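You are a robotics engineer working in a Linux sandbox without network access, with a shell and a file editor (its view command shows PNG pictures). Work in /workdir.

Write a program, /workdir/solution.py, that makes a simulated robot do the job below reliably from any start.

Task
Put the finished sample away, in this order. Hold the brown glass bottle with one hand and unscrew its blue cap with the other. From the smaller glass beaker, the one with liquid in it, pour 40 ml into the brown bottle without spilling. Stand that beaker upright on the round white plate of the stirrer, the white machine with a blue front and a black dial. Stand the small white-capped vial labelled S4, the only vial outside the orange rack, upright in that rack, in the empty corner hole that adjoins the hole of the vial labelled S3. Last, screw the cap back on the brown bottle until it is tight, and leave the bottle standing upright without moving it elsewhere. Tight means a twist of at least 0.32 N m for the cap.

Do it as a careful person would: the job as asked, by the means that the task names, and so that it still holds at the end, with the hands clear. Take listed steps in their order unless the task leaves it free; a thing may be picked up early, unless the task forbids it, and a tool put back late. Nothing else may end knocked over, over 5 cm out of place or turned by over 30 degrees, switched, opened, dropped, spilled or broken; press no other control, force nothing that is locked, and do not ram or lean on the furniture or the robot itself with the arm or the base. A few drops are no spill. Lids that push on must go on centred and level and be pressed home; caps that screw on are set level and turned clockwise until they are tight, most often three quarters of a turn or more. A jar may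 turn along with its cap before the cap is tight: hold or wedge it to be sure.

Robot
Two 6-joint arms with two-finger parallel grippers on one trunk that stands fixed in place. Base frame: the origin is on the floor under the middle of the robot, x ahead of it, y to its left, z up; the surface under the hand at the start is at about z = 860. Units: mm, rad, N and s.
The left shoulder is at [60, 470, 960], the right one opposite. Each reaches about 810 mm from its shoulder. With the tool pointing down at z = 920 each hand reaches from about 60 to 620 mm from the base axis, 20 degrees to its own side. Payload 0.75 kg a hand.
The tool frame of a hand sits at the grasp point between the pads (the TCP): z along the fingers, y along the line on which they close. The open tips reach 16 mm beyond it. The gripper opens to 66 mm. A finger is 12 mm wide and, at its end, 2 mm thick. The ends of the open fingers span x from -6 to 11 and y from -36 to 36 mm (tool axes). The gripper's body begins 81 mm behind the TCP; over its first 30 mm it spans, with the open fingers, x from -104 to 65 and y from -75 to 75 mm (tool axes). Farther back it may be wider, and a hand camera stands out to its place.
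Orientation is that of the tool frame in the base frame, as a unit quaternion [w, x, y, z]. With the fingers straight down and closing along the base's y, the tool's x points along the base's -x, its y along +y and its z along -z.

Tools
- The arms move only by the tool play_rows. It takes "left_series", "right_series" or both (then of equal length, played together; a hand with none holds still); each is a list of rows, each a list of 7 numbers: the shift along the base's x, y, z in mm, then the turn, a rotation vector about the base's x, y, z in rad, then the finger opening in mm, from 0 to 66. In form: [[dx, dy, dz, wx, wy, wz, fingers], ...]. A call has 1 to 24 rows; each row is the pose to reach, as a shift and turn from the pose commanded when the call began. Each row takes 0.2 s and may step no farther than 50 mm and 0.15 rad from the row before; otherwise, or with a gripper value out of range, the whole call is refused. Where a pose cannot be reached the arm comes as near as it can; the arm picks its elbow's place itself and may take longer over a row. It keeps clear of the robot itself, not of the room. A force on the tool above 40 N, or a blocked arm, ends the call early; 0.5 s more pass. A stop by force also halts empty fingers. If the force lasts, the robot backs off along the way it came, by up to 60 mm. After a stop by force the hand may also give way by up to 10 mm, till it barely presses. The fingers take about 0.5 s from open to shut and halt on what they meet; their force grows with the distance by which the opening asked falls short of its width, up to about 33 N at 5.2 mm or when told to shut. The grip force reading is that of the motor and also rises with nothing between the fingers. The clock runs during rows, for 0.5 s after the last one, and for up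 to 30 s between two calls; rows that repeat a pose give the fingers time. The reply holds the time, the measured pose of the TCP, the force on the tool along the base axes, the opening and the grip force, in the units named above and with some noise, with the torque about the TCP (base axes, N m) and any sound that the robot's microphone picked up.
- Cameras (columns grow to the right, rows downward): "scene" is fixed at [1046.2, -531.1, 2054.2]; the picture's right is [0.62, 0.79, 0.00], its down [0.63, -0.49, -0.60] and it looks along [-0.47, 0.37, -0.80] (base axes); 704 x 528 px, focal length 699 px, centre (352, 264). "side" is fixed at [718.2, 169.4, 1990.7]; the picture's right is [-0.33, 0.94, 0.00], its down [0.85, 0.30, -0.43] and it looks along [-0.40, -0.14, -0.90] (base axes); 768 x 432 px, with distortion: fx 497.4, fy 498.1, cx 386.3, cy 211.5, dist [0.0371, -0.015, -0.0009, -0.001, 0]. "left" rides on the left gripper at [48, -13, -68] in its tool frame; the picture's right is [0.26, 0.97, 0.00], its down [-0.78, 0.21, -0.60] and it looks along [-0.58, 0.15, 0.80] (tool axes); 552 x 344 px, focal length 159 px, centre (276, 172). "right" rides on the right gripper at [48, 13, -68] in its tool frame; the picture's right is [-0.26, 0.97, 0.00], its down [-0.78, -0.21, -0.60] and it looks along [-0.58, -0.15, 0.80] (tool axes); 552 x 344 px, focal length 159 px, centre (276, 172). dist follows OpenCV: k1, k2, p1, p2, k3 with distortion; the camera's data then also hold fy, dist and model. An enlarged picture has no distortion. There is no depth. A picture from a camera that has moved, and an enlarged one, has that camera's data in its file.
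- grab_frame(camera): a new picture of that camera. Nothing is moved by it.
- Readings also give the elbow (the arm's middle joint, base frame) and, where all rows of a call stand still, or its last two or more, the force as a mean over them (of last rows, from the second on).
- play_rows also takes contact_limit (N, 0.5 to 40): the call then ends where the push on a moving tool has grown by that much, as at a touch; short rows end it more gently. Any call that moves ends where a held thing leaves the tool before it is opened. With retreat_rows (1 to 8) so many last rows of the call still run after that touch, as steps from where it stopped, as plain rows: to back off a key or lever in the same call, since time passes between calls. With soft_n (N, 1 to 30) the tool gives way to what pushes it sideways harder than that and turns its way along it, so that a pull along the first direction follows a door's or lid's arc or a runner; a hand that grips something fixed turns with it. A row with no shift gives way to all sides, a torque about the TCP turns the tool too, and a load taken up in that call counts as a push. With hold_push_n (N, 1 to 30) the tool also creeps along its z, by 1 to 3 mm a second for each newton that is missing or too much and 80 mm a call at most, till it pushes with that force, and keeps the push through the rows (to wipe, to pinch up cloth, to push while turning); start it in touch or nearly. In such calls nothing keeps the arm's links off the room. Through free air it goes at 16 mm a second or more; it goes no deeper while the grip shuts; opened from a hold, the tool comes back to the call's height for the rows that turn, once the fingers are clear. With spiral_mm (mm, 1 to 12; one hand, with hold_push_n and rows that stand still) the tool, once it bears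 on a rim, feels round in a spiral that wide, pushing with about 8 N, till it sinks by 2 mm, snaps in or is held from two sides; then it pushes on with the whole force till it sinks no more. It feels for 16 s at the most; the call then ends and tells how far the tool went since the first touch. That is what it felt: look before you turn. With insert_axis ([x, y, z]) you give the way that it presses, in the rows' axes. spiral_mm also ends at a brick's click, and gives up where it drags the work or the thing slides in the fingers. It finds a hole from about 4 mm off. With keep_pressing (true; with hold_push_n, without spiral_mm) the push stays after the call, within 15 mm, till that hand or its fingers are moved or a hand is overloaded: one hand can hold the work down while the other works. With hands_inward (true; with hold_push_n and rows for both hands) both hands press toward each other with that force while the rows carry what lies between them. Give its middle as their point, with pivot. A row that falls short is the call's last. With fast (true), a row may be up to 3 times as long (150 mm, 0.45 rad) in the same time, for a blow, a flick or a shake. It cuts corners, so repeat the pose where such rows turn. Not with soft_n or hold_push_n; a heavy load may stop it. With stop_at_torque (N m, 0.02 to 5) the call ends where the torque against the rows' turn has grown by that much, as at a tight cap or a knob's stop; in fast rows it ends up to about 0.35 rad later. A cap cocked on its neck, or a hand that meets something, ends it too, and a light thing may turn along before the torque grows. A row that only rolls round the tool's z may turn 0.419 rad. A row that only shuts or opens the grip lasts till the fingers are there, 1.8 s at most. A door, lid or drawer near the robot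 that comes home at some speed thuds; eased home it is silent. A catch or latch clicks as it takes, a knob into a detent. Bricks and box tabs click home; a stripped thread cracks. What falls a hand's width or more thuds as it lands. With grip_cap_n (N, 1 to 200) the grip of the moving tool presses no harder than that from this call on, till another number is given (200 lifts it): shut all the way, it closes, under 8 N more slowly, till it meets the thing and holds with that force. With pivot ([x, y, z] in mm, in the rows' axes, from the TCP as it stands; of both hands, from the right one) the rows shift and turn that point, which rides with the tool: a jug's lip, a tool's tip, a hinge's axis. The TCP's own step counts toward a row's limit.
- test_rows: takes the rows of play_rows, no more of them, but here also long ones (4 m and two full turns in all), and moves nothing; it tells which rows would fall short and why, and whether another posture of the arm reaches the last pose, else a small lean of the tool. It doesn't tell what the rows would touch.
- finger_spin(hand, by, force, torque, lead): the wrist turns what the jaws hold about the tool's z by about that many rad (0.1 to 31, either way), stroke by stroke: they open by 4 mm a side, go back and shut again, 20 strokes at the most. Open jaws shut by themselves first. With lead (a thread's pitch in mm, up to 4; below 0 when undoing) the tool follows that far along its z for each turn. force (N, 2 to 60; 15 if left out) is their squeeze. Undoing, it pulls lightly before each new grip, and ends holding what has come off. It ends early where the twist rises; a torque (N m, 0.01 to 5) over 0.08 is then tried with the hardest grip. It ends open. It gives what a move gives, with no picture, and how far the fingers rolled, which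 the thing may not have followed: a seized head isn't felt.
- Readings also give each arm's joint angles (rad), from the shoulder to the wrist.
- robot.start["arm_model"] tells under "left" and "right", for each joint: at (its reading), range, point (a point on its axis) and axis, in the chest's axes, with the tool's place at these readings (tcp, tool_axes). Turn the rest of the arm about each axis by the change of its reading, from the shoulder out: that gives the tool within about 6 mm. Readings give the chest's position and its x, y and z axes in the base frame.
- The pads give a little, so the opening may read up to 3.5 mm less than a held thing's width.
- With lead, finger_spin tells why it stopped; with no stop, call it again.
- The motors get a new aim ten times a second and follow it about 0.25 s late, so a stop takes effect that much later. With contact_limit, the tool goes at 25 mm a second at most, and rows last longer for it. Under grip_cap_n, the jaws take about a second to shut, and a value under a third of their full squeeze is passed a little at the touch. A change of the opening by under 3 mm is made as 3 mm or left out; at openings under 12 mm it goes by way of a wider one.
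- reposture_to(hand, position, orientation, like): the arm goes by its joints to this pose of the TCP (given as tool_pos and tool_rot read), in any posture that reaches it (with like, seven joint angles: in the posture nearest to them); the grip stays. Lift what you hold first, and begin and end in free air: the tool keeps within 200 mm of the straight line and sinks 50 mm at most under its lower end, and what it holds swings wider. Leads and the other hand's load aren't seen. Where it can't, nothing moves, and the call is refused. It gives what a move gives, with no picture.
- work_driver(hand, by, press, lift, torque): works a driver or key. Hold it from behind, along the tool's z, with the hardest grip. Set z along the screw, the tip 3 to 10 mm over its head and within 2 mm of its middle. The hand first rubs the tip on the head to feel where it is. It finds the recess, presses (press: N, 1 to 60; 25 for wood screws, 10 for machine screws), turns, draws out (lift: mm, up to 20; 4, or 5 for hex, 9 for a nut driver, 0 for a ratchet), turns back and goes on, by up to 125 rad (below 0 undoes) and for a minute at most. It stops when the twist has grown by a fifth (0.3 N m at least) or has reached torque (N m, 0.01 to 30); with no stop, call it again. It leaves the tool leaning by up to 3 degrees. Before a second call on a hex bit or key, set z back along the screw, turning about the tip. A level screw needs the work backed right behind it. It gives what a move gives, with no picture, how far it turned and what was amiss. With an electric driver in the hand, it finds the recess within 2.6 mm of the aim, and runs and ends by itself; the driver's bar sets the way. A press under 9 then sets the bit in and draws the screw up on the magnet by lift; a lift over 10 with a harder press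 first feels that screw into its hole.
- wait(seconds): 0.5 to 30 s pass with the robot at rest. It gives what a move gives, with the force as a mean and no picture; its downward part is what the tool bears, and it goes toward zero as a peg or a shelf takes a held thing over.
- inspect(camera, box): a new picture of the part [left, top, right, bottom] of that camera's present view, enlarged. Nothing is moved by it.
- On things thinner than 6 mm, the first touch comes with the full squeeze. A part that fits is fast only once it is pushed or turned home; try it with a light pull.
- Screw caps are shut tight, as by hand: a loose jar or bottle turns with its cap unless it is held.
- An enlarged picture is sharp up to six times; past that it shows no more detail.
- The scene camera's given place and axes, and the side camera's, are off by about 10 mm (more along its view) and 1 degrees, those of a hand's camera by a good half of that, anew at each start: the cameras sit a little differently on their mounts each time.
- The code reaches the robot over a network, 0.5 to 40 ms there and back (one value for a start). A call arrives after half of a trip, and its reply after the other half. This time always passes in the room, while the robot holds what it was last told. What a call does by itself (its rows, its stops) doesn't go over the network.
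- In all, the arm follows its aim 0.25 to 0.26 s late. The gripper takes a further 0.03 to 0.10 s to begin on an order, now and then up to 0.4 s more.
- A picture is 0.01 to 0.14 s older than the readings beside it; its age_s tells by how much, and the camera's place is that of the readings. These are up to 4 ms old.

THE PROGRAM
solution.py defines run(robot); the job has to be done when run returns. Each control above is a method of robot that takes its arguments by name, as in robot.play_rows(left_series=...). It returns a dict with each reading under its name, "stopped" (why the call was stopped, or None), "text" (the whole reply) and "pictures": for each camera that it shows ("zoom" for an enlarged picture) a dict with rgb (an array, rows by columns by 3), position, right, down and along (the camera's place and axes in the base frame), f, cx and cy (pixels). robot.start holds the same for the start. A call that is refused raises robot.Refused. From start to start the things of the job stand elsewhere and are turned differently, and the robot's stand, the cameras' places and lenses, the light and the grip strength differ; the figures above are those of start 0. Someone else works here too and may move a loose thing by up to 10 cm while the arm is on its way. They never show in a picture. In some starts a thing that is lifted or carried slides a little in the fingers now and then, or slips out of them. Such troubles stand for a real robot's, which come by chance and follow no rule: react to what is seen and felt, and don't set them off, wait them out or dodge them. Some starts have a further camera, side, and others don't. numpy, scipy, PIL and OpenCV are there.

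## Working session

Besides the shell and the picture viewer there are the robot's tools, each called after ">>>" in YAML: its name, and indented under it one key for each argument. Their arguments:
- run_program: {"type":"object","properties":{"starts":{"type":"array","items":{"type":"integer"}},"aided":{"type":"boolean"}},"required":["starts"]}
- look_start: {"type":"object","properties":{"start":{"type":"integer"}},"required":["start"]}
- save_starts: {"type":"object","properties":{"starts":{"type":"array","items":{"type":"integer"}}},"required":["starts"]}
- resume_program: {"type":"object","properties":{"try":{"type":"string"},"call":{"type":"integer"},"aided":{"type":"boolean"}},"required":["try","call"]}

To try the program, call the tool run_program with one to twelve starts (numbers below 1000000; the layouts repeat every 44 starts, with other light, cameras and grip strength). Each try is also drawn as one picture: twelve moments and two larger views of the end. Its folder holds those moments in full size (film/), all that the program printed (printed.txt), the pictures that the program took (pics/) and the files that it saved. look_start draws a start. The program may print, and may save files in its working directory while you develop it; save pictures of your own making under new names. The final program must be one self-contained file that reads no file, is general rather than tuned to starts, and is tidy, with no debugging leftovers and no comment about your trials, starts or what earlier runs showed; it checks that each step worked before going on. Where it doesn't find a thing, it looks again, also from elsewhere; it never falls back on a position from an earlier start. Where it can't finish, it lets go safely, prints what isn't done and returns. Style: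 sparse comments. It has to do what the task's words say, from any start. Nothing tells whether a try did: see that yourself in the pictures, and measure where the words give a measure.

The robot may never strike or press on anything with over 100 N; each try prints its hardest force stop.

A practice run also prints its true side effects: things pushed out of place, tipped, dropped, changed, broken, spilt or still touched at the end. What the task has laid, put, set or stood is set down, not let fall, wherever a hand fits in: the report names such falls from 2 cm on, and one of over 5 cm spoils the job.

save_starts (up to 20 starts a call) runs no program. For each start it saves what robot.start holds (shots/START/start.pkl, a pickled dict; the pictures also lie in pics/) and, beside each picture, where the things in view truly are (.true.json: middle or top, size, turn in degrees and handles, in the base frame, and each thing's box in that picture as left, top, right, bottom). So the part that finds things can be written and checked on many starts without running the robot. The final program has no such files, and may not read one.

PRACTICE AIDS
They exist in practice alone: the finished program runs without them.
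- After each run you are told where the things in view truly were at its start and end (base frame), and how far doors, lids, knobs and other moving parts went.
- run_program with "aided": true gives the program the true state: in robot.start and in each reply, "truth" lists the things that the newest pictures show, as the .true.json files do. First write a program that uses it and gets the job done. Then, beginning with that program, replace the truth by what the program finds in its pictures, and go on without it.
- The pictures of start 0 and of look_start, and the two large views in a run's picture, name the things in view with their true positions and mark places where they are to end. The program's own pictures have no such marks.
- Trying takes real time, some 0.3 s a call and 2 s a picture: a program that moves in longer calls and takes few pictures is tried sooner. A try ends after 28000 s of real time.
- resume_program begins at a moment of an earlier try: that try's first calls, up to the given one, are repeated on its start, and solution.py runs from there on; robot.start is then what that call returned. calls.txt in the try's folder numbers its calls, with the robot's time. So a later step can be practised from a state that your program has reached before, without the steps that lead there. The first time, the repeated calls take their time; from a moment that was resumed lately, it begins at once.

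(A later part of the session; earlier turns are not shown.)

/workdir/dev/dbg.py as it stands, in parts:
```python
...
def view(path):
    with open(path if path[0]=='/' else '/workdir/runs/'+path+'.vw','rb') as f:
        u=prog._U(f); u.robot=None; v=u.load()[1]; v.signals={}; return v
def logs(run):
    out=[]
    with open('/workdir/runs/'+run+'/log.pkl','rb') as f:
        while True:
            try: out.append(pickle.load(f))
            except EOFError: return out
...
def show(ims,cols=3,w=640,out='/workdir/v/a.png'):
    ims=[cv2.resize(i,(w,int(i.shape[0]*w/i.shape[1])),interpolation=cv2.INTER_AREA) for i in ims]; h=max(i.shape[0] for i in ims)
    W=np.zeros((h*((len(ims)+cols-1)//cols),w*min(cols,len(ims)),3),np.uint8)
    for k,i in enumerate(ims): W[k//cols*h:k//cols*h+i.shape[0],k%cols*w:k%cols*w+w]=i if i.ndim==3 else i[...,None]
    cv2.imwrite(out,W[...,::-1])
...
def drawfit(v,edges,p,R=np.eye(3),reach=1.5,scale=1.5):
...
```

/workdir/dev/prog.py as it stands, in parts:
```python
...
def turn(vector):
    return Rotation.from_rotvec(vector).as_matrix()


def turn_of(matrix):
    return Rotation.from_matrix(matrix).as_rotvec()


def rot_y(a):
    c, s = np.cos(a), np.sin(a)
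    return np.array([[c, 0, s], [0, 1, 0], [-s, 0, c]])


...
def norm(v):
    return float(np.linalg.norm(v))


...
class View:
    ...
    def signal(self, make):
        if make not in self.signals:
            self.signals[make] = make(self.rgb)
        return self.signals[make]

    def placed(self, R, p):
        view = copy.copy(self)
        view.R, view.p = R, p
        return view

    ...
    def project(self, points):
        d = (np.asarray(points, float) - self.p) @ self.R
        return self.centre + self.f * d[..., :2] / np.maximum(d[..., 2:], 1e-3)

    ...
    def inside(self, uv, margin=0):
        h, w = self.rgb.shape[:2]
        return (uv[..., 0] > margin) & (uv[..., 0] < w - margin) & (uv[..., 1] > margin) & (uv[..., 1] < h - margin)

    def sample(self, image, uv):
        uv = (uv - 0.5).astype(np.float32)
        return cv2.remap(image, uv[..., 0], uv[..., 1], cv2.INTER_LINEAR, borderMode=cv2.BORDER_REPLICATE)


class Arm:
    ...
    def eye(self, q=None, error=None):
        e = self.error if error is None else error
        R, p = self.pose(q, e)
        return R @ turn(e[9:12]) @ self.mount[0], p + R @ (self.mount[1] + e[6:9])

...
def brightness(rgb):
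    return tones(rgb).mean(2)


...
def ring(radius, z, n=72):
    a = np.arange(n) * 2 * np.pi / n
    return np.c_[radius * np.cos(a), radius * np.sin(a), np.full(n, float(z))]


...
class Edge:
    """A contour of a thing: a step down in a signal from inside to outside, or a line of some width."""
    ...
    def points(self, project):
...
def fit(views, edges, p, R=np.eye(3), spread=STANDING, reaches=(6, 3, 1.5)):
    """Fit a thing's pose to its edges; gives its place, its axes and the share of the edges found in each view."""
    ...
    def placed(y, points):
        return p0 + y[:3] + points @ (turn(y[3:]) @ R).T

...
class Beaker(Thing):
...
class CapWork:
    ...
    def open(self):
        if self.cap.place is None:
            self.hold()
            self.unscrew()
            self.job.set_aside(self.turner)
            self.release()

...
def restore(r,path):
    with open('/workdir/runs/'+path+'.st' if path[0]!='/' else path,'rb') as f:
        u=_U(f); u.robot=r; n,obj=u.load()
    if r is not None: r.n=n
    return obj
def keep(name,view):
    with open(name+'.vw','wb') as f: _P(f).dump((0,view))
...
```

View /workdir/runs/025_start22/film.png

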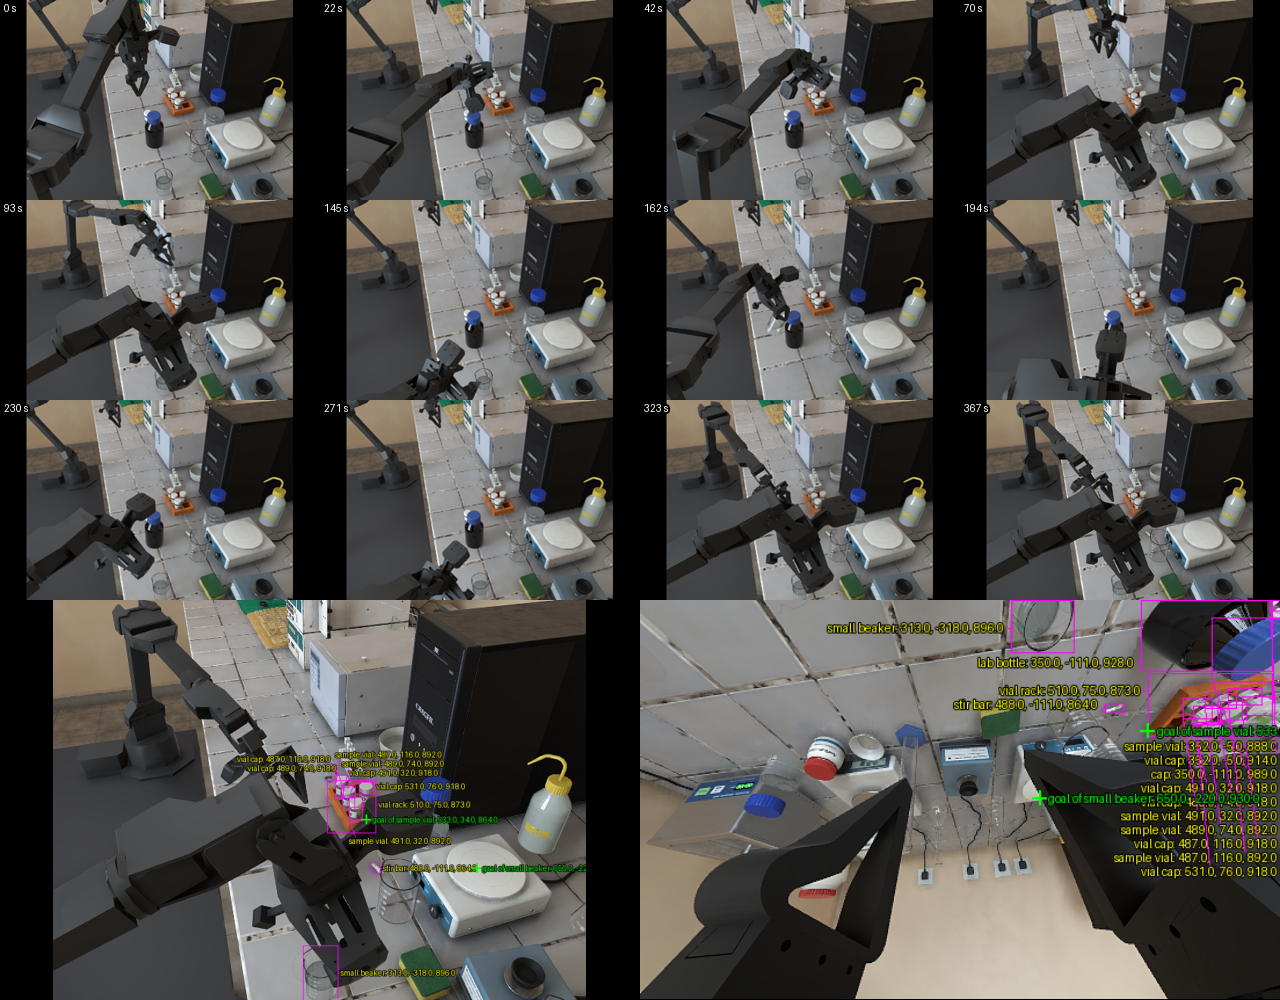

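```bash
cd /workdir; cat > dev/trk.py <<'E'
from dbg import *
from scipy.optimize import minimize
def streaks(rgb):
    grey=cv2.GaussianBlur(brightness(rgb),(0,0),0.6)
    gx,gy=cv2.Sobel(grey,-1,1,0)/8,cv2.Sobel(grey,-1,0,1)/8
    a,b,c=(cv2.GaussianBlur(m,(0,0),SIG) for m in (gx*gx-gy*gy,2*gx*gy,gx*gx+gy*gy))
    return np.dstack([a,b])/(c+EPS)[...,None]
SIG,EPS=1.0,4.0
EDG={'B':[Edge([ring(26.2,70)],darkness,6),Edge([ring(24.6,0.3),ring(25.7,2),ring(25.7,66)],darkness,4,hull=True,keep=lambda p:p[:,2]<60)],
     'V':[Edge([ring(14.7,60)],darkness,6)]}
def lie(view,edges,axes,foot,shifts):
    pts=[];tan=[]
    mid=shifts.mean(0)
    for e in edges:
        p=e.points(lambda c:view.project(foot+mid+c@axes.T)); t=np.roll(p,-1,0)-np.roll(p,1,0)
        k=np.ones(len(p),bool) if e.keep is None else e.keep(p)
        pts.append(p[k]); tan.append(t[k])
    P=foot+np.vstack(pts)@axes.T+shifts[:,None]; T=np.vstack(tan)@axes.T
    uv=view.project(P); d=view.project(P+0.1*T)-uv; x,y=d[...,0],d[...,1]
    m=view.sample(view.signal(streaks),uv)
    s=-(m[...,0]*(x*x-y*y)+m[...,1]*2*x*y)/(x*x+y*y+1e-9)
    return (s*view.inside(uv,1)).mean(1)
def track(v,edges,seat,angles=np.radians(np.arange(-16,47,2.)),slides=np.arange(-6,42,1.),depths=np.arange(-9,10,1.)):
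    S,D=[a.ravel() for a in np.meshgrid(slides,depths)]
    def pose(x):
        Q=rot_y(x[0]); axes=Q@seat[0]; across=np.cross([0,1,0],axes[:,2])
        return axes,Q@seat[1],across
    out=[]
    for a in angles:
        axes,foot,across=pose([a])
        sc=lie(v,edges,axes,foot,-S[:,None]*axes[:,2]+D[:,None]*across); k=sc.argmax(); out.append((sc[k],a,S[k],D[k]))
    best=max(out)
    def full(x):
        axes,foot,across=pose([np.radians(x[0])]); Q=turn(np.radians(x[4])*across)
        return Q@axes,Q@(foot-x[1]*axes[:,2]+x[2]*across)+[0,x[3],0]
    f=lambda x:-lie(v,edges,*full(x),np.zeros((1,3)))[0]+0.003*(x[3]**2+x[4]**2)
    x0=np.array([np.degrees(best[1]),best[2],best[3],0,0])
    r=minimize(f,x0,method='Nelder-Mead',options=dict(initial_simplex=np.vstack([x0,x0+np.eye(5)]),xatol=0.1,fatol=1e-3))
    far=max([o[0] for o in out if abs(o[1]-best[1])>0.15 or abs(o[2]-best[2])>6])
    return r.x,-r.fun,full(r.x),best[0],far
def intool(v):
    R,p=v.tool; return v.placed(R.T@v.R,R.T@(v.p-p))
if __name__=='__main__':
  ims=[]
  for run in sorted(glob.glob('/workdir/runs/025_start*')):
    nominal=None
    for f in sorted(glob.glob(run+'/h*_B*.vw')):
        v=view(f); w=intool(v); nominal=nominal or v.seat
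        t0=time.time(); x,s,(ax,ft),b,far=track(w,EDG['B'],nominal)
        da=np.degrees(turn_of(ax@v.seat[0].T)[1]); up=v.seat[0][:,2]; dm=(ft+40*ax[:,2])-(v.seat[1]+40*up)
        R,p=v.tool; e=p+R@(ft+36*ax[:,2])-v.truth['centre']; tl=np.degrees(np.arccos((R@ax)[2,2]))
        print(f[18:-3].ljust(26),x,'s%.2f %.2f far %.2f'%(s,b,far),'vs seat: %.1f° %.1f %.1f'%(da,dm@up,dm@np.cross([0,1,0],up)),'err',e,'tilt %.0f/%d'%(tl,v.truth['tilt']),'%.1fs'%(time.time()-t0))
        if '22' in run: ims.append(drawfit(w,EDG['B'],ft,ax,scale=1))
  show(ims,3,552)
E
cd dev; python3 trk.py
```

```text
start1/h001_B0_ref         [-1.1 -0.3  0.3 -0.5  0.1] s0.73 0.70 far 0.40 vs seat: -1.1° 0.3 0.3 err [ 1.9 -1.1  2.7] tilt 1/0 0.8s
start1/h002_B0_lift        [-0.7 -0.4  0.1 -0.6  0.3] s0.75 0.73 far 0.44 vs seat: -0.7° 0.4 0.1 err [ 2.4 -1.3  2.7] tilt 1/0 0.7s
start1/h003_B0_t           [-0.3  0.   0.3  0.   0.4] s0.65 0.65 far 0.43 vs seat: -0.3° -0.0 0.3 err [0.5 0.5 3.7] tilt 11/12 0.7s
start1/h004_B0_t           [ 0.5  0.2  1.2 -0.7  0.9] s0.60 0.57 far 0.42 vs seat: 0.5° -0.2 1.2 err [0.6 2.  2.7] tilt 31/31 0.8s
start1/h005_B1_ref         [-9.2  6.8  1.3 -0.8  0.8] s0.63 0.62 far 0.47 vs seat: 1.5° -0.2 1.8 err [ 3.  -1.1  2.4] tilt 2/0 0.7s
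start1/h006_B1_lift        [-10.7   6.6   0.5  -0.5   0.1] s0.68 0.65 far 0.40 vs seat: -0.0° -0.0 1.2 err [ 1.7 -0.9  2.8] tilt 0/1 0.7s
start1/h007_B1_t           [-11.2   7.1   0.2  -0.5   0.5] s0.61 0.56 far 0.41 vs seat: -0.5° -0.5 1.0 err [1.1 0.1 3.3] tilt 11/12 0.7s
start1/h008_B1_t           [-8.4  7.2  1.5 -0.1  0.4] s0.59 0.59 far 0.46 vs seat: 2.3° -0.7 1.9 err [0.2 1.6 2.1] tilt 34/31 0.8s
start1/h009_B2_ref         [-7.4 22.7 11.2 -1.   1.7] s0.60 0.52 far 0.49 vs seat: 13.9° -8.5 5.5 err [ 5.1  0.8 -5.5] tilt 14/0 0.8s
start1/h010_B2_lift        [-13.3  14.2   5.5  -0.2  -0.1] s0.68 0.66 far 0.55 vs seat: 8.0° 1.2 3.6 err [3.4 0.4 4.4] tilt 8/1 0.5s
start1/h011_B2_t           [-8.  21.7 10.6  0.2 -0.4] s0.76 0.72 far 0.53 vs seat: 13.3° -7.3 5.4 err [ 0.7  3.  -4.6] tilt 25/12 0.6s
start1/h012_B2_t           [-7.4 22.5 16.6 -0.6  0.8] s0.85 0.57 far 0.53 vs seat: 13.8° -9.6 10.8 err [ 0.9  4.5 -9.3] tilt 44/31 0.7s
start20/h001_B0_ref        [-1.7 -1.2  1.5 -0.5 -0. ] s0.72 0.69 far 0.48 vs seat: -1.7° 1.2 1.4 err [-0.9  1.2  2.2] tilt 2/0 0.6s
start20/h002_B0_lift       [-1.8 -1.2  1.4 -0.3 -0. ] s0.71 0.70 far 0.48 vs seat: -1.8° 1.2 1.3 err [-1.8  1.5  1. ] tilt 2/1 0.6s
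start20/h003_B0_t          [-1.7 -1.2  1.5 -0.4 -0.2] s0.68 0.67 far 0.45 vs seat: -1.7° 1.2 1.5 err [-1.6  0.5  0.9] tilt 10/12 0.6s
start20/h004_B0_t          [-0.4 -1.   1.6 -0.3  0.3] s0.71 0.69 far 0.51 vs seat: -0.4° 1.0 1.6 err [-2.1  0.7  0.9] tilt 31/31 0.7s
start20/h005_B1_ref        [-11.5   6.7   1.3  -0.1  -0.7] s0.68 0.66 far 0.41 vs seat: -0.3° 1.2 1.5 err [-1.1  0.8  2. ] tilt 1/0 0.8s
start20/h006_B1_lift       [-12.2   6.6   1.2  -0.2  -0.7] s0.69 0.68 far 0.45 vs seat: -1.0° 1.3 1.4 err [-1.3  1.9  1.3] tilt 1/0 0.7s
start20/h007_B1_t          [-11.1   6.9   1.1  -0.2  -0.2] s0.66 0.64 far 0.41 vs seat: 0.1° 1.1 1.2 err [-2.5  1.2  0.9] tilt 12/11 0.7s
start20/h008_B1_t          [-12.4   6.9   0.6  -0.2  -0.5] s0.72 0.70 far 0.45 vs seat: -1.1° 1.0 0.8 err [-2.4  0.9  1.5] tilt 30/31 0.7s
start20/h009_B2_ref        [-11.7  22.4  11.1  -1.1   0.2] s0.67 0.53 far 0.50 vs seat: 10.1° -5.6 6.9 err [ 3.4  3.2 -4.6] tilt 10/0 0.6s
start20/h010_B2_lift       [-10.4  22.   13.4  -0.9   0.4] s0.79 0.68 far 0.59 vs seat: 11.4° -5.7 8.7 err [ 4.3  5.5 -5.2] tilt 11/0 0.6s
start20/h011_B2_t          [-14.7  15.7   5.5   0.5  -1.6] s0.67 0.62 far 0.52 vs seat: 7.1° 2.2 3.3 err [-0.1  1.8  1.7] tilt 19/12 0.7s
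start20/h012_B2_t          [-15.2  15.1   4.6   0.1  -0.6] s0.65 0.62 far 0.58 vs seat: 6.6° 2.8 2.7 err [0.2 2.3 2.3] tilt 38/31 0.5s
start22/h001_B0_ref        [-0.8 -0.9  1.2 -0.1  0.5] s0.69 0.68 far 0.48 vs seat: -0.8° 0.9 1.1 err [7.4 3.3 2.3] tilt 1/0 0.6s
start22/h002_B0_lift       [ 0.1 39.7 -0.9 -0.2 -0.3] s0.51 0.49 far 0.43 vs seat: 0.1° -39.7 -0.9 err [6.3 6.9 2.7] tilt 0/0 0.6s
start22/h003_B0_t          [ 3.9 38.3  1.4 -0.7  0.4] s0.57 0.55 far 0.38 vs seat: 3.9° -38.3 -0.9 err [6.7 0.8 3.5] tilt 16/12 0.6s
start22/h004_B0_t          [-1.5 25.9  7.1 -0.2 -0. ] s0.43 0.43 far 0.37 vs seat: -1.5° -25.7 7.7 err [21.   5.5  8.6] tilt 30/32 0.6s
start22/h005_B2_ref        [-3.  27.6 11.8 -2.1  2.2] s0.67 0.56 far 0.53 vs seat: 10.8° -7.0 7.7 err [13.1  3.7 -5.9] tilt 11/0 0.7s
start22/h006_B2_lift       [-3.8 26.1 10.7 -0.9  0.6] s0.70 0.67 far 0.63 vs seat: 10.0° -5.2 7.3 err [12.8  4.4 -3.6] tilt 11/1 0.7s
start22/h007_B2_t          [-16.6  22.3  -3.2   0.   -0.2] s0.68 0.65 far 0.52 vs seat: -2.8° 0.0 -1.6 err [5.8 1.3 2.2] tilt 9/9 0.5s
start22/h008_B2_t          [-16.2  22.5  -3.1  -0.4  -0.2] s0.59 0.57 far 0.53 vs seat: -2.3° -0.2 -1.6 err [5.5 0.9 2. ] tilt 29/28 0.7s
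start26/h001_B0_ref        [-0.1 -1.1  1.8 -0.4  0.3] s0.72 0.70 far 0.44 vs seat: -0.1° 1.1 1.8 err [ 3.3 -2.9  3.4] tilt 0/0 0.7s
start26/h002_B0_lift       [-0.9 -1.1  1.6 -0.3  0.4] s0.75 0.74 far 0.43 vs seat: -0.9° 1.1 1.5 err [ 2.8 -2.8  2.9] tilt 1/0 0.6s
start26/h003_B0_t          [-1.2 -0.7  1.7 -0.2  0. ] s0.75 0.73 far 0.46 vs seat: -1.2° 0.7 1.7 err [ 2.1 -2.   2.1] tilt 10/11 0.8s
start26/h004_B0_t          [-0.5 -0.8  2.  -0.3  0.4] s0.75 0.74 far 0.45 vs seat: -0.5° 0.8 2.0 err [ 3.4 -1.5  2.1] tilt 31/32 0.6s
start26/h005_B1_ref        [-10.4   7.6   1.1   0.2   0.2] s0.60 0.59 far 0.43 vs seat: 0.9° 0.2 1.8 err [ 2.6 -1.6  2.6] tilt 1/0 0.5s
start26/h006_B1_lift       [-10.6   7.6   1.3   0.5   0. ] s0.58 0.55 far 0.52 vs seat: 0.8° 0.2 1.9 err [ 2.6 -1.1  2.5] tilt 1/1 0.8s
start26/h007_B1_t          [-11.3   7.1   1.2   0.2   1. ] s0.48 0.46 far 0.39 vs seat: 0.0° 0.7 1.9 err [ 3.3 -1.2  2.1] tilt 11/11 0.5s
start26/h008_B1_t          [-10.    7.4   1.1  -0.3   0.7] s0.56 0.54 far 0.53 vs seat: 1.3° 0.4 1.7 err [ 3.1 -1.2  1.5] tilt 33/32 0.5s
start26/h009_B2_ref        [-13.4  12.9   3.6   0.3  -0.9] s0.63 0.60 far 0.44 vs seat: 8.4° 3.3 2.1 err [ 3.  -2.5  6.1] tilt 8/0 0.5s
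start26/h010_B2_lift       [-12.2  14.2   5.7   0.6  -0.4] s0.60 0.58 far 0.39 vs seat: 9.7° 1.7 3.8 err [3.5 0.1 5.1] tilt 10/0 0.6s
start26/h011_B2_t          [-12.9  13.7   9.9   0.1  -0.4] s0.63 0.62 far 0.44 vs seat: 9.0° 1.5 8.1 err [7.2 2.2 2.2] tilt 20/11 0.5s
start26/h012_B2_t          [-12.6  14.4   5.9   0.2   0.3] s0.58 0.55 far 0.45 vs seat: 9.3° 1.5 4.1 err [5.1 0.5 1.7] tilt 41/31 0.5s
start7/h001_B0_ref         [-1.3 -0.4  1.2 -0.4 -0.3] s0.66 0.64 far 0.44 vs seat: -1.3° 0.4 1.2 err [-2.8 -3.1  1.1] tilt 1/0 0.5s
start7/h002_B0_lift        [-1.2 -0.5  1.2 -0.6 -0.3] s0.63 0.62 far 0.42 vs seat: -1.2° 0.5 1.1 err [-2.1 -3.9  1. ] tilt 2/1 0.5s
start7/h003_B0_t           [-1.4 -0.4  1.2 -0.  -0.5] s0.74 0.72 far 0.50 vs seat: -1.4° 0.4 1.2 err [-1.5 -3.   1.6] tilt 10/11 0.7s
start7/h004_B0_t           [-0.7 -0.1  2.2 -0.7 -0.2] s0.70 0.66 far 0.42 vs seat: -0.7° 0.1 2.2 err [ 0.1 -2.4  0. ] tilt 31/31 0.7s
start7/h005_B1_ref         [ 4.8  8.1  9.6 -1.  -0.3] s0.62 0.58 far 0.52 vs seat: 14.2° -2.9 8.6 err [ 3.4 -2.2 -2.3] tilt 14/0 0.8s
start7/h006_B1_lift        [-13.4   4.3  -1.3   0.5  -0.9] s0.69 0.64 far 0.40 vs seat: -4.0° 2.7 0.2 err [-4.7 -3.   2.2] tilt 4/1 0.8s
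start7/h007_B1_t           [-13.6   3.9  -1.7   0.6  -1.6] s0.67 0.61 far 0.46 vs seat: -4.2° 3.0 -0.2 err [-2.6 -3.4  3.2] tilt 8/11 0.8s
start7/h008_B1_t           [-14.1   4.4  12.   -0.8   0.4] s0.65 0.60 far 0.39 vs seat: -4.7° 3.6 13.5 err [ 7.5  5.6 -3.2] tilt 27/31 0.7s
start7/h009_B2_ref         [-9.1 12.9  8.6 -0.4  0.6] s0.48 0.46 far 0.33 vs seat: 16.4° 6.1 4.6 err [-0.9 -1.2  6.7] tilt 16/0 0.7s
start7/h010_B2_lift        [-9.9 14.7  8.8 -0.6  0.9] s0.49 0.48 far 0.36 vs seat: 15.6° 4.5 4.5 err [-0.9 -1.   4.7] tilt 15/0 0.8s
start7/h011_B2_t           [-25.5  21.3   2.3  -0.   -0.7] s0.74 0.45 far 0.44 vs seat: 0.0° -0.5 2.2 err [-0.2 -1.7  0.3] tilt 12/12 0.8s
start7/h012_B2_t           [-17.9  19.8   7.   -0.7  -0.1] s0.51 0.46 far 0.37 vs seat: 7.6° 0.3 4.2 err [ 0.3 -0.5  0.2] tilt 39/32 0.8s
start9/h001_B0_ref         [-0.3 -0.2  1.   0.5  0.3] s0.74 0.71 far 0.40 vs seat: -0.3° 0.2 1.0 err [-1.8 -3.6  2.8] tilt 1/0 0.8s
start9/h002_B0_lift        [-0.4  0.1  0.9  0.6 -0.1] s0.77 0.73 far 0.43 vs seat: -0.4° -0.1 0.8 err [-2.5 -3.6  2.8] tilt 1/0 0.7s
start9/h003_B0_t           [-0.9  0.1  0.9  0.9  0.3] s0.68 0.64 far 0.48 vs seat: -0.9° -0.1 0.8 err [ 1.2 -2.2  2.9] tilt 11/12 0.5s
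start9/h004_B0_t           [-0.8  0.7  1.4  0.5  0.2] s0.73 0.70 far 0.46 vs seat: -0.8° -0.7 1.4 err [ 2.1 -2.6  2.7] tilt 31/31 0.7s
start9/h005_B1_ref         [-16.6   9.2   7.4   0.1   0.2] s0.64 0.61 far 0.45 vs seat: -6.1° 2.3 8.9 err [5.1 0.7 5.1] tilt 6/0 0.8s
start9/h006_B1_lift        [-16.7   9.    4.2   0.9  -0.4] s0.63 0.60 far 0.47 vs seat: -6.2° 2.2 5.8 err [ 1.7 -1.3  5.6] tilt 6/0 0.8s
start9/h007_B1_t           [-15.1   9.8  -2.3   1.5  -0.8] s0.64 0.57 far 0.44 vs seat: -4.6° 0.7 -0.8 err [ 0.2 -2.9  5.2] tilt 7/11 0.5s
start9/h008_B1_t           [-16.3   9.2   5.2   0.3  -1.1] s0.63 0.60 far 0.43 vs seat: -5.7° 2.0 6.8 err [ 9.  -2.3  2.1] tilt 26/31 0.5s
start9/h009_B2_ref         [-14.9  12.4   3.3   0.1   0.9] s0.61 0.55 far 0.47 vs seat: 6.6° 5.7 2.6 err [-1.  -2.6  8.4] tilt 7/0 0.4s
start9/h010_B2_lift        [-11.9  17.4   5.2   0.2   1.2] s0.69 0.62 far 0.53 vs seat: 9.6° 0.3 3.1 err [-1.  -2.5  3. ] tilt 10/1 0.5s
start9/h011_B2_t           [-12.   16.9   4.8   0.7   0.8] s0.71 0.66 far 0.57 vs seat: 9.5° 0.9 2.8 err [ 2.8 -2.3  4.8] tilt 21/12 0.6s
start9/h012_B2_t           [-7.  26.3 17.  -1.5  2.2] s0.75 0.52 far 0.52 vs seat: 14.4° -11.4 11.1 err [  4.4  -1.9 -10.4] tilt 46/31 0.5s
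```

```bash
cd /workdir/dev; sed -i 's/np.arange(-16,47,2.)/np.arange(-46,17,2.)/' trk.py; python3 trk.py | grep -v "B0" | cut -c1-170; python3 trk.py | grep "22.*B0"
```

```text
start1/h005_B1_ref         [-9.2  6.8  1.3 -0.8  0.8] s0.63 0.62 far 0.50 vs seat: 1.5° -0.2 1.8 err [ 3.  -1.1  2.4] tilt 2/0 0.7s
start1/h006_B1_lift        [-10.7   6.6   0.5  -0.5   0.1] s0.68 0.65 far 0.52 vs seat: -0.0° -0.0 1.2 err [ 1.7 -0.9  2.8] tilt 0/1 0.7s
start1/h007_B1_t           [-11.2   7.1   0.2  -0.5   0.5] s0.61 0.56 far 0.46 vs seat: -0.5° -0.5 1.0 err [1.1 0.1 3.3] tilt 11/12 0.7s
start1/h008_B1_t           [-8.4  7.2  1.5 -0.1  0.4] s0.59 0.59 far 0.52 vs seat: 2.3° -0.7 1.9 err [0.2 1.6 2.1] tilt 34/31 0.7s
start1/h009_B2_ref         [-21.5  16.3   1.3  -0.3   0. ] s0.69 0.66 far 0.52 vs seat: -0.2° -0.4 1.4 err [ 2.5 -1.   2.4] tilt 0/0 0.6s
start1/h010_B2_lift        [-20.9  16.6   1.7  -0.3   0. ] s0.74 0.71 far 0.59 vs seat: 0.4° -0.7 1.6 err [ 2.2 -0.4  2.5] tilt 1/1 0.6s
start1/h011_B2_t           [-8.  21.7 10.6  0.2 -0.4] s0.76 0.72 far 0.72 vs seat: 13.3° -7.3 5.4 err [ 0.7  3.  -4.6] tilt 25/12 0.7s
start1/h012_B2_t           [-21.2  16.1   0.7  -0.3   0.2] s0.72 0.70 far 0.57 vs seat: 0.1° -0.1 0.8 err [-0.3  1.2  3.2] tilt 31/31 0.7s
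start20/h005_B1_ref        [-11.5   6.7   1.3  -0.1  -0.7] s0.68 0.66 far 0.52 vs seat: -0.3° 1.2 1.5 err [-1.1  0.8  2. ] tilt 1/0 0.6s
start20/h006_B1_lift       [-12.2   6.6   1.2  -0.2  -0.7] s0.69 0.68 far 0.46 vs seat: -1.0° 1.3 1.4 err [-1.3  1.9  1.3] tilt 1/0 0.7s
start20/h007_B1_t          [-11.1   6.9   1.1  -0.2  -0.2] s0.66 0.64 far 0.50 vs seat: 0.1° 1.1 1.2 err [-2.5  1.2  0.9] tilt 12/11 0.6s
start20/h008_B1_t          [-12.4   6.9   0.6  -0.2  -0.5] s0.72 0.70 far 0.63 vs seat: -1.1° 1.0 0.8 err [-2.4  0.9  1.5] tilt 30/31 0.5s
start20/h009_B2_ref        [-22.3  17.    1.1  -0.5  -0.5] s0.70 0.67 far 0.53 vs seat: -0.5° 1.2 0.8 err [-1.5  1.2  2.1] tilt 1/0 0.5s
start20/h010_B2_lift       [-20.7  17.6   2.3  -0.8  -0.2] s0.70 0.68 far 0.68 vs seat: 1.0° 0.6 1.6 err [-1.4  2.5  1. ] tilt 1/0 0.6s
start20/h011_B2_t          [-21.7  17.2   1.3  -0.5  -0.2] s0.70 0.68 far 0.60 vs seat: 0.1° 1.0 0.9 err [-2.1  1.1  0.9] tilt 12/12 0.6s
start20/h012_B2_t          [-21.5  17.2   1.2  -0.4  -0.7] s0.69 0.64 far 0.58 vs seat: 0.3° 1.0 0.7 err [-2.   1.7  1.4] tilt 31/31 0.6s
start22/h005_B2_ref        [-3.  27.6 11.8 -2.1  2.2] s0.67 0.56 far 0.53 vs seat: 10.8° -7.0 7.7 err [13.1  3.7 -5.9] tilt 11/0 0.7s
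start22/h006_B2_lift       [-3.8 26.1 10.7 -0.9  0.6] s0.70 0.67 far 0.63 vs seat: 10.0° -5.2 7.3 err [12.8  4.4 -3.6] tilt 11/1 0.8s
start22/h007_B2_t          [-16.8  22.2  -3.3  -0.   -0.2] s0.68 0.66 far 0.52 vs seat: -2.9° 0.1 -1.7 err [5.7 1.3 2.3] tilt 9/9 0.7s
start22/h008_B2_t          [-16.2  22.5  -3.1  -0.4  -0.2] s0.59 0.57 far 0.53 vs seat: -2.3° -0.2 -1.6 err [5.5 0.9 2. ] tilt 29/28 0.6s
start26/h005_B1_ref        [-10.4   7.6   1.1   0.2   0.2] s0.60 0.59 far 0.49 vs seat: 0.9° 0.2 1.8 err [ 2.6 -1.6  2.6] tilt 1/0 0.6s
start26/h006_B1_lift       [-10.6   7.6   1.3   0.5   0. ] s0.58 0.55 far 0.52 vs seat: 0.8° 0.2 1.9 err [ 2.6 -1.1  2.5] tilt 1/1 0.7s
start26/h007_B1_t          [-18.4   3.9   4.5  -0.6  -1.6] s0.50 0.47 far 0.44 vs seat: -7.1° 4.2 5.4 err [7.6 0.9 4.8] tilt 4/11 0.6s
start26/h008_B1_t          [-10.    7.4   1.1  -0.3   0.7] s0.56 0.54 far 0.53 vs seat: 1.3° 0.4 1.7 err [ 3.1 -1.2  1.5] tilt 33/32 0.6s
start26/h009_B2_ref        [-21.4  16.9   1.7  -0.3   0. ] s0.66 0.65 far 0.59 vs seat: 0.5° -0.4 1.7 err [ 3.3 -2.6  2.3] tilt 0/0 0.5s
start26/h010_B2_lift       [-22.5  16.    0.4   0.4  -0.2] s0.70 0.68 far 0.58 vs seat: -0.7° 0.4 0.7 err [ 1.9 -1.7  3.8] tilt 0/0 0.6s
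start26/h011_B2_t          [-22.4  16.5   1.3   0.2  -0.2] s0.72 0.71 far 0.61 vs seat: -0.5° -0.1 1.6 err [ 2.5 -1.6  1.7] tilt 11/11 0.7s
start26/h012_B2_t          [-22.3  16.3   1.4   0.1   0.1] s0.67 0.65 far 0.55 vs seat: -0.4° 0.2 1.7 err [ 3.5 -1.   1.4] tilt 31/31 0.6s
start7/h005_B1_ref         [ 4.8  8.1  9.6 -1.  -0.3] s0.62 0.58 far 0.52 vs seat: 14.2° -2.9 8.6 err [ 3.4 -2.2 -2.3] tilt 14/0 0.7s
start7/h006_B1_lift        [-13.4   4.3  -1.3   0.5  -0.9] s0.69 0.64 far 0.43 vs seat: -4.0° 2.7 0.2 err [-4.7 -3.   2.2] tilt 4/1 0.7s
start7/h007_B1_t           [-13.6   3.9  -1.7   0.6  -1.6] s0.67 0.61 far 0.46 vs seat: -4.2° 3.0 -0.2 err [-2.6 -3.4  3.2] tilt 8/11 0.7s
start7/h008_B1_t           [-14.1   4.4  12.   -0.8   0.4] s0.65 0.60 far 0.43 vs seat: -4.7° 3.6 13.5 err [ 7.5  5.6 -3.2] tilt 27/31 0.7s
start7/h009_B2_ref         [-26.5  20.2   0.1  -0.3  -0.9] s0.65 0.62 far 0.46 vs seat: -1.0° 0.6 0.4 err [-3.5 -2.7  1. ] tilt 1/0 0.7s
start7/h010_B2_lift        [-26.1  19.9   0.4  -0.2  -0.9] s0.67 0.64 far 0.48 vs seat: -0.6° 0.9 0.4 err [-3.5 -2.3  1.1] tilt 1/0 0.7s
start7/h011_B2_t           [-25.5  21.1   2.2   0.   -0.8] s0.74 0.73 far 0.56 vs seat: 0.0° -0.3 2.1 err [-0.3 -1.7  0.4] tilt 12/12 0.6s
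start7/h012_B2_t           [-25.2  21.    1.5  -0.   -1. ] s0.75 0.72 far 0.54 vs seat: 0.3° -0.2 1.3 err [-1.6 -1.9  1. ] tilt 32/32 0.7s
start9/h005_B1_ref         [-16.6   9.2   7.4   0.1   0.2] s0.64 0.61 far 0.45 vs seat: -6.1° 2.3 8.9 err [5.1 0.7 5.1] tilt 6/0 0.7s
start9/h006_B1_lift        [-16.7   9.    4.2   0.9  -0.4] s0.63 0.60 far 0.47 vs seat: -6.2° 2.2 5.8 err [ 1.7 -1.3  5.6] tilt 6/0 0.5s
start9/h007_B1_t           [-15.1   9.8  -2.3   1.5  -0.8] s0.64 0.57 far 0.44 vs seat: -4.6° 0.7 -0.8 err [ 0.2 -2.9  5.2] tilt 7/11 0.5s
start9/h008_B1_t           [-16.3   9.2   5.2   0.3  -1.1] s0.63 0.60 far 0.46 vs seat: -5.7° 2.0 6.8 err [ 9.  -2.3  2.1] tilt 26/31 0.5s
start9/h009_B2_ref         [-20.8  19.6   1.2   0.3   0.3] s0.61 0.59 far 0.55 vs seat: 0.7° -1.2 1.3 err [-1.7 -3.1  1.5] tilt 1/0 0.5s
start9/h010_B2_lift        [-21.2  19.6   0.8   0.7   0.1] s0.70 0.66 far 0.58 vs seat: 0.3° -1.2 1.1 err [-2.2 -3.3  1.5] tilt 1/1 0.5s
start9/h011_B2_t           [-22.2  19.1   0.2   0.6   0.1] s0.76 0.72 far 0.66 vs seat: -0.7° -0.7 0.7 err [ 1.2 -2.8  3.4] tilt 11/12 0.5s
start9/h012_B2_t           [-20.5  19.7   0.4   1.1   0.5] s0.62 0.58 far 0.54 vs seat: 1.0° -1.3 0.4 err [ 1.1 -2.3  3.3] tilt 33/31 0.6s
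start22/h001_B0_ref        [-0.8 -0.9  1.2 -0.1  0.5] s0.69 0.68 far 0.48 vs seat: -0.8° 0.9 1.1 err [7.4 3.3 2.3] tilt 1/0 0.8s
start22/h002_B0_lift       [ 0.1 39.7 -0.9 -0.2 -0.3] s0.51 0.49 far 0.43 vs seat: 0.1° -39.7 -0.9 err [6.3 6.9 2.7] tilt 0/0 0.5s
start22/h003_B0_t          [ 3.9 38.3  1.4 -0.7  0.4] s0.57 0.55 far 0.38 vs seat: 3.9° -38.3 -0.9 err [6.7 0.8 3.5] tilt 16/12 0.5s
start22/h004_B0_t          [-1.5 25.9  7.1 -0.2 -0. ] s0.43 0.43 far 0.37 vs seat: -1.5° -25.7 7.7 err [21.   5.5  8.6] tilt 30/32 0.6s
```

View /workdir/v/a.png

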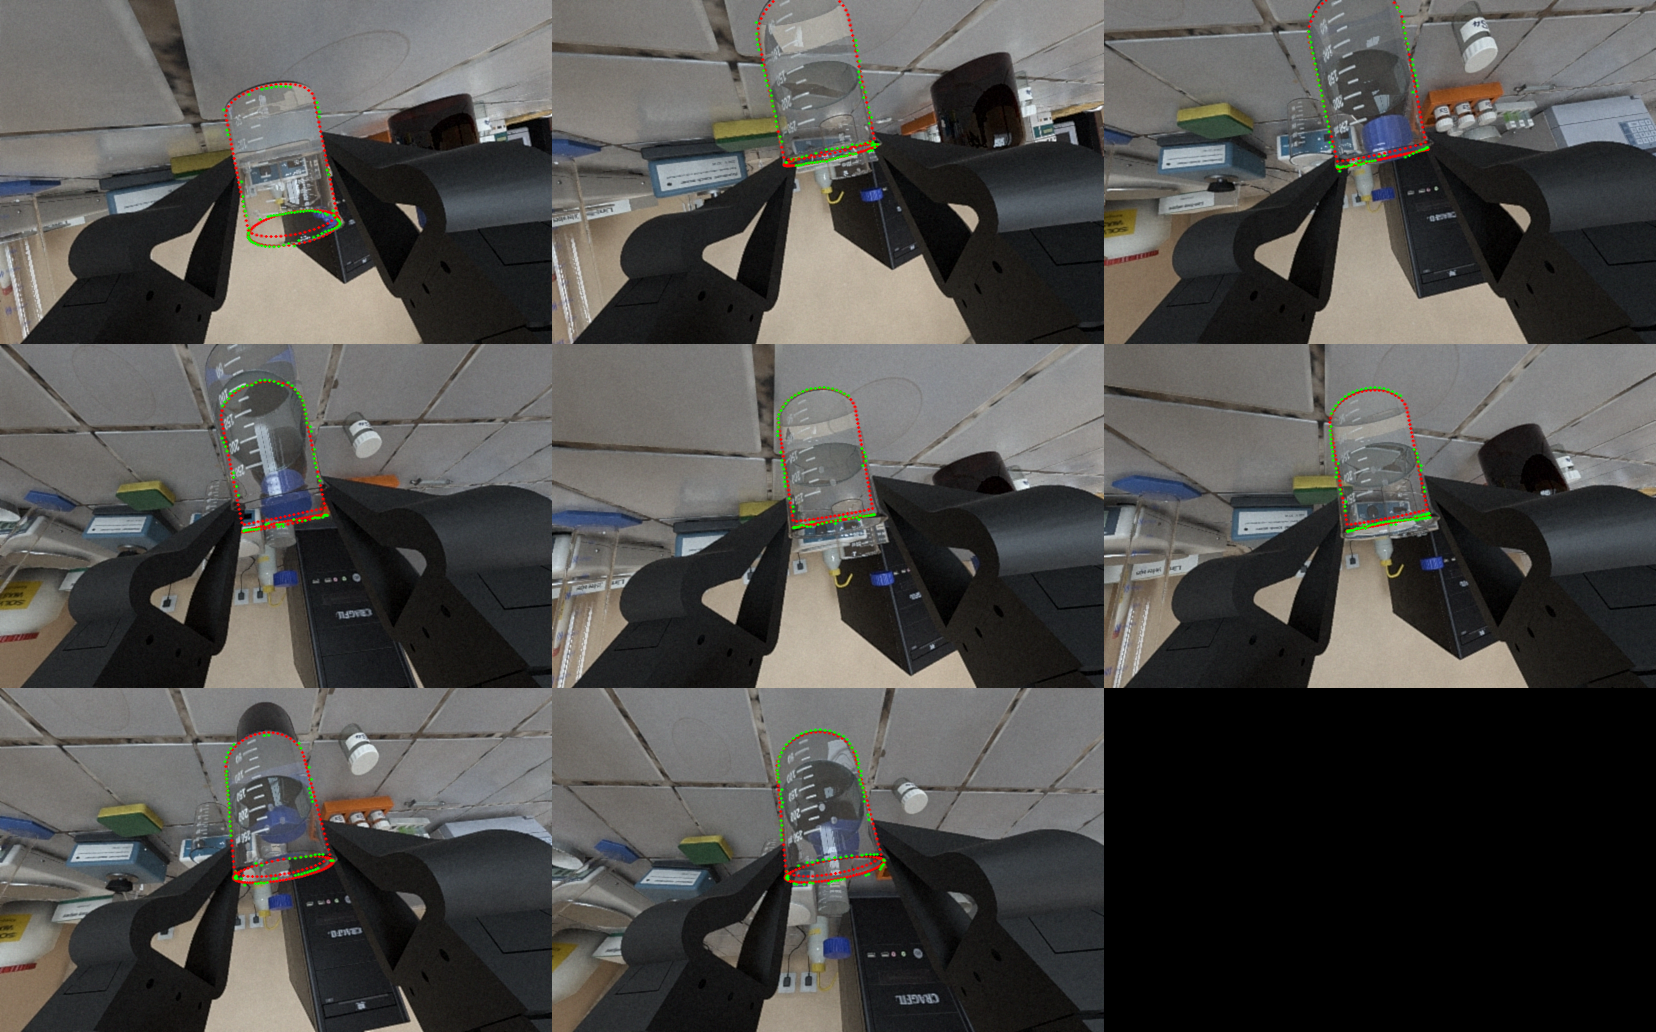

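```bash
cd /workdir; cat > dev/trk.py <<'E'
from dbg import *
from scipy.optimize import minimize
P_=dict(SIG=1.0,EPS=4.0,PD=0.0012,PA=0.00004,FLAT=8.0)
def streaks(rgb):
    grey=cv2.GaussianBlur(brightness(rgb),(0,0),0.6)
    gx,gy=cv2.Sobel(grey,-1,1,0)/8,cv2.Sobel(grey,-1,0,1)/8
    a,b,c=(cv2.GaussianBlur(m,(0,0),P_['SIG']) for m in (gx*gx-gy*gy,2*gx*gy,gx*gx+gy*gy))
    return np.dstack([a,b])/(c+P_['EPS'])[...,None]
EDG={'B':[Edge([ring(26.2,70)],darkness,6),Edge([ring(24.6,0.3),ring(25.7,2),ring(25.7,66)],darkness,4,hull=True,keep=lambda p:p[:,2]<60)],
     'V':[Edge([ring(14.7,60)],darkness,6)]}
def lie(view,edges,axes,feet):
    total=0
    for e in edges:
        p=e.points(lambda c:view.project(feet.mean(0)+c@axes.T))
        uv=view.project(feet[:,None]+p@axes.T); d=np.roll(uv,-1,1)-np.roll(uv,1,1); x,y=d[...,0],d[...,1]
        m=view.sample(view.signal(streaks),uv); L=np.hypot(x,y)+1e-6
        s=-(m[...,0]*(x*x-y*y)+m[...,1]*2*x*y)/L**2*view.inside(uv,1)
        width=np.abs((uv[...,0]*y-uv[...,1]*x).sum(1))/L.sum(1)
        k=slice(None) if e.keep is None else e.keep(p)
        total=total+s[:,k].mean(1)*np.minimum(1,0.6+0.4*width/P_['FLAT'])
    return total/len(edges)
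def track(v,edges,seat,angles=np.arange(-46,17,2.),slides=np.arange(-6,42,1.),depths=np.arange(-9,10,1.)):
    def full(x):
        Q=turn(np.radians([x[4],x[0],0])); axes=Q@seat[0]; across=np.cross([0,1,0],axes[:,2])
        return axes,Q@seat[1]-np.multiply.outer(x[1],axes[:,2])+np.multiply.outer(x[2],across)+[0,x[3],0]
    def score(x):
        axes,feet=full(x)
        return lie(v,edges,axes,feet.reshape(-1,3))-P_['PD']*x[2]**2-P_['PA']*x[0]**2-0.004*(x[3]**2+x[4]**2)
    S,D=[a.ravel() for a in np.meshgrid(slides,depths)]
    out=[]
    for a in angles:
        sc=score([a,S,D,0,0]); k=sc.argmax(); out.append((sc[k],a,S[k],D[k]))
    best=max(out)
    x0=np.r_[best[1:],0,0]
    r=minimize(lambda x:-score(x)[0],x0,method='Nelder-Mead',options=dict(initial_simplex=np.vstack([x0,x0+np.eye(5)]),xatol=0.1,fatol=1e-3))
    far=max([o[0] for o in out if abs(o[1]-best[1])>8 or abs(o[2]-best[2])>6])
    return r.x,-r.fun,full(r.x),best[0],far
def intool(v):
    R,p=v.tool; return v.placed(R.T@v.R,R.T@(v.p-p))
def cases():
  for run in sorted(glob.glob('/workdir/runs/025_start*')):
    nominal=None
    for f in sorted(glob.glob(run+'/h*_B*.vw')):
        v=view(f); nominal=nominal or v.seat; yield f[18:-3],v,nominal
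if __name__=='__main__':
  for a in sys.argv[1:]: P_[a.split('=')[0]]=float(a.split('=')[1])
  ims=[]; E=[]; off={}
  for f,v,nominal in cases():
        w=intool(v); x,s,(ax,ft),b,far=track(w,EDG['B'],nominal)
        R,p=v.tool; e=p+R@(ft+36*ax[:,2])-v.truth['centre']; tl=np.degrees(np.arccos((R@ax)[2,2]))
        e=e-off.setdefault(f[:8],e); E.append((tl-v.truth['tilt'],norm(e),b-far))
        if abs(E[-1][0])>2.6 or norm(e)>6.5:
            print(f.ljust(26),x,'s%.2f %.2f far %.2f'%(s,b,far),'err',e,'tilt %.0f/%d'%(tl,v.truth['tilt'])); ims.append(drawfit(w,EDG['B'],ft,ax,scale=2)[:520,300:860])
  E=np.array(E); print('median',np.median(abs(E),0)*100)
  if ims: show(ims,4,420)
E
cd dev; python3 trk.py
```

```text
start22/h004_B0_t          [-14.8  29.2  -1.3  -0.2   0.1] s0.39 0.36 far 0.36 err [11.4  1.3  4.8] tilt 17/32
start7/h007_B1_t           [-13.1   4.   -1.9   0.3   1.6] s0.55 0.52 far 0.42 err [ 0.2 -0.7  2.2] tilt 8/11
median [ 86.2 175.8  19. ]
```

View /workdir/v/a.png

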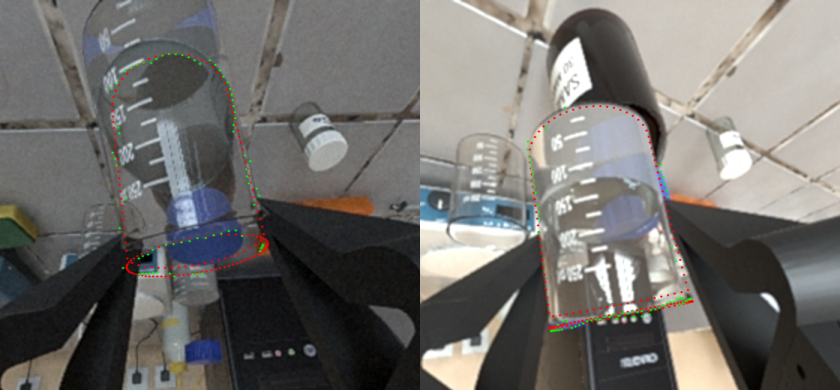

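```bash
cd /workdir; cat > dev/trk2.py <<'E'
from trk import *
ims=[]
for s in (88,99,102):
    job=restore(None,'024_start%d/s1'%s)[1][0]; h=job.right; L={e['n']:e['out'] for e in logs('024_start%d'%s)}
    revs=[int(l[1:].split()[0]) for l in open('/workdir/runs/024_start%d/log.txt'%s) if 'Beaker review' in l]
    for n in revs:
        v=view(glob.glob('/workdir/runs/024_start%d/f%03d_*Beaker.vw'%(s,n))[0]); v.tool=R,p=h.pose(v.q); w=intool(v)
        seat=(R.T@v.fit[1],R.T@(v.fit[0]-p)); x,sc,(ax,ft),b,far=track(w,EDG['B'],seat)
        T=[t for k in range(n-3,n+1) for t in L[k].get('truth',[]) if t['name']=='small beaker'][-1]
        print(s,n,x,'s%.2f far %.2f'%(sc,far),'err',p+R@(ft+36*ax[:,2])-T['centre'],'tilt %.1f/%d'%(np.degrees(np.arccos((R@ax)[2,2])),T['tilt']))
for f in sorted(glob.glob('/workdir/runs/025_start[17]/h*_V*.vw')):
    v=view(f); w=intool(v); ims.append(drawfit(w,[Edge([ring(14.7,60)],darkness,6),Edge([ring(14,0)],darkness,6)],v.seat[1],v.seat[0],scale=3)[200:750,500:1150])
show(ims,6,276)
E
cd dev; python3 trk2.py
```

```text
88 125 [-0.1 -0.7  1.4  0.2 -0.2] s0.74 far 0.50 err [-5.9 -0.9  1.9] tilt 0.3/0
88 129 [-6.7 -0.6  0.8  0.4  0.2] s0.76 far 0.45 err [-6.  -1.2  1.6] tilt 22.6/23
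88 132 [-6.8 -0.2  0.8  0.8  1. ] s0.63 far 0.38 err [-5.5 -0.5  1.9] tilt 47.6/48
88 137 [-6.7 -0.3  0.8  0.5  1.1] s0.70 far 0.45 err [-4.8 -0.3  1.9] tilt 68.4/69
88 163 [-0.3 -0.5  0.1  0.4 -0.2] s0.76 far 0.44 err [-6.6  0.   1.8] tilt 0.5/0
88 167 [-31.3  22.2  -8.7   0.2   0.2] s0.53 far 0.38 err [-3.5  0.4 -0.5] tilt 2.4/1
88 170 [-36.4  22.8  -8.1   0.1   0.5] s0.44 far 0.37 err [-3.5  1.  -3.3] tilt 33.0/37
88 174 [-40.1  24.2  -5.1  -0.1   0.9] s0.48 far 0.38 err [-1.8  1.7 -7.3] tilt 42.7/50
99 156 [-0.   0.   1.6 -0.2  0.3] s0.70 far 0.47 err [-2.6  0.4  1.5] tilt 0.1/0
99 161 [ 0.9  1.   2.1 -0.4  0.4] s0.68 far 0.47 err [-3.8 -0.8  0.7] tilt 29.6/29
99 166 [ 2.6  0.8  1.9 -0.2 -0.2] s0.60 far 0.41 err [-4.4  0.8  0.4] tilt 56.3/54
99 171 [-0.4  0.5  2.   0.2 -0.5] s0.62 far 0.43 err [-3.9  0.5  0.4] tilt 74.7/75
99 194 [-0.7  0.3  1.4 -0.2  0.3] s0.71 far 0.46 err [-2.1  0.2  1.1] tilt 0.8/0
99 199 [ 0.1  0.2  0.1 -0.4  0.2] s0.72 far 0.47 err [-4.6 -0.2  1.4] tilt 28.9/29
99 202 [-1.8  0.5  0.2 -0.1  0. ] s0.59 far 0.43 err [-3.9  0.3  0.9] tilt 67.2/69
99 205 [-0.9  0.3  0.4 -0.3 -0.9] s0.60 far 0.37 err [-4.8  0.5  0.8] tilt 77.0/77
99 237 [ 0.2 -0.6  1.6 -0.6 -0.8] s0.68 far 0.37 err [-2.5 -0.1  1.9] tilt 0.4/0
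99 241 [-0.2 -0.4  1.2 -0.2 -1. ] s0.76 far 0.51 err [-3.8  1.6  3.3] tilt 0.6/0
102 155 [-0.9  1.   1.6 -0.   0.6] s0.70 far 0.43 err [-1.3 -1.6  1.3] tilt 0.9/0
102 160 [-3.4  0.8 -3.9 -0.4  0. ] s0.65 far 0.35 err [-1.9 -1.   1.7] tilt 26.0/25
102 164 [-4.2 -0.3 -1.2 -0.5 -0.3] s0.58 far 0.32 err [ 1.3 -0.7  0.9] tilt 51.4/51
102 169 [-4.   0.1 -2.  -0.2  0.2] s0.62 far 0.31 err [-0.1 -0.6  0.5] tilt 71.6/71
102 192 [-0.3  0.4  1.3 -0.2  0.2] s0.68 far 0.47 err [-1.3 -1.5  1.9] tilt 0.3/0
102 197 [ 2.4  0.9  2.  -0.1  0.1] s0.60 far 0.41 err [-1.9 -1.2  1.6] tilt 30.9/29
102 201 [-1.4  0.9  1.7 -0.4 -0.3] s0.56 far 0.42 err [-1.6 -1.4  2. ] tilt 68.1/69
102 205 [-0.9  0.7  1.3 -0.4 -0.2] s0.68 far 0.40 err [-1.7 -2.1  2.1] tilt 80.7/82
102 237 [-0.8 -1.  -0.7 -0.3  0.9] s0.70 far 0.42 err [-0.9 -1.5  1.9] tilt 1.0/0
102 241 [-0.9 -1.  -0.9 -0.1  0.4] s0.71 far 0.44 err [-2.4 -1.   3.5] tilt 0.9/0
```

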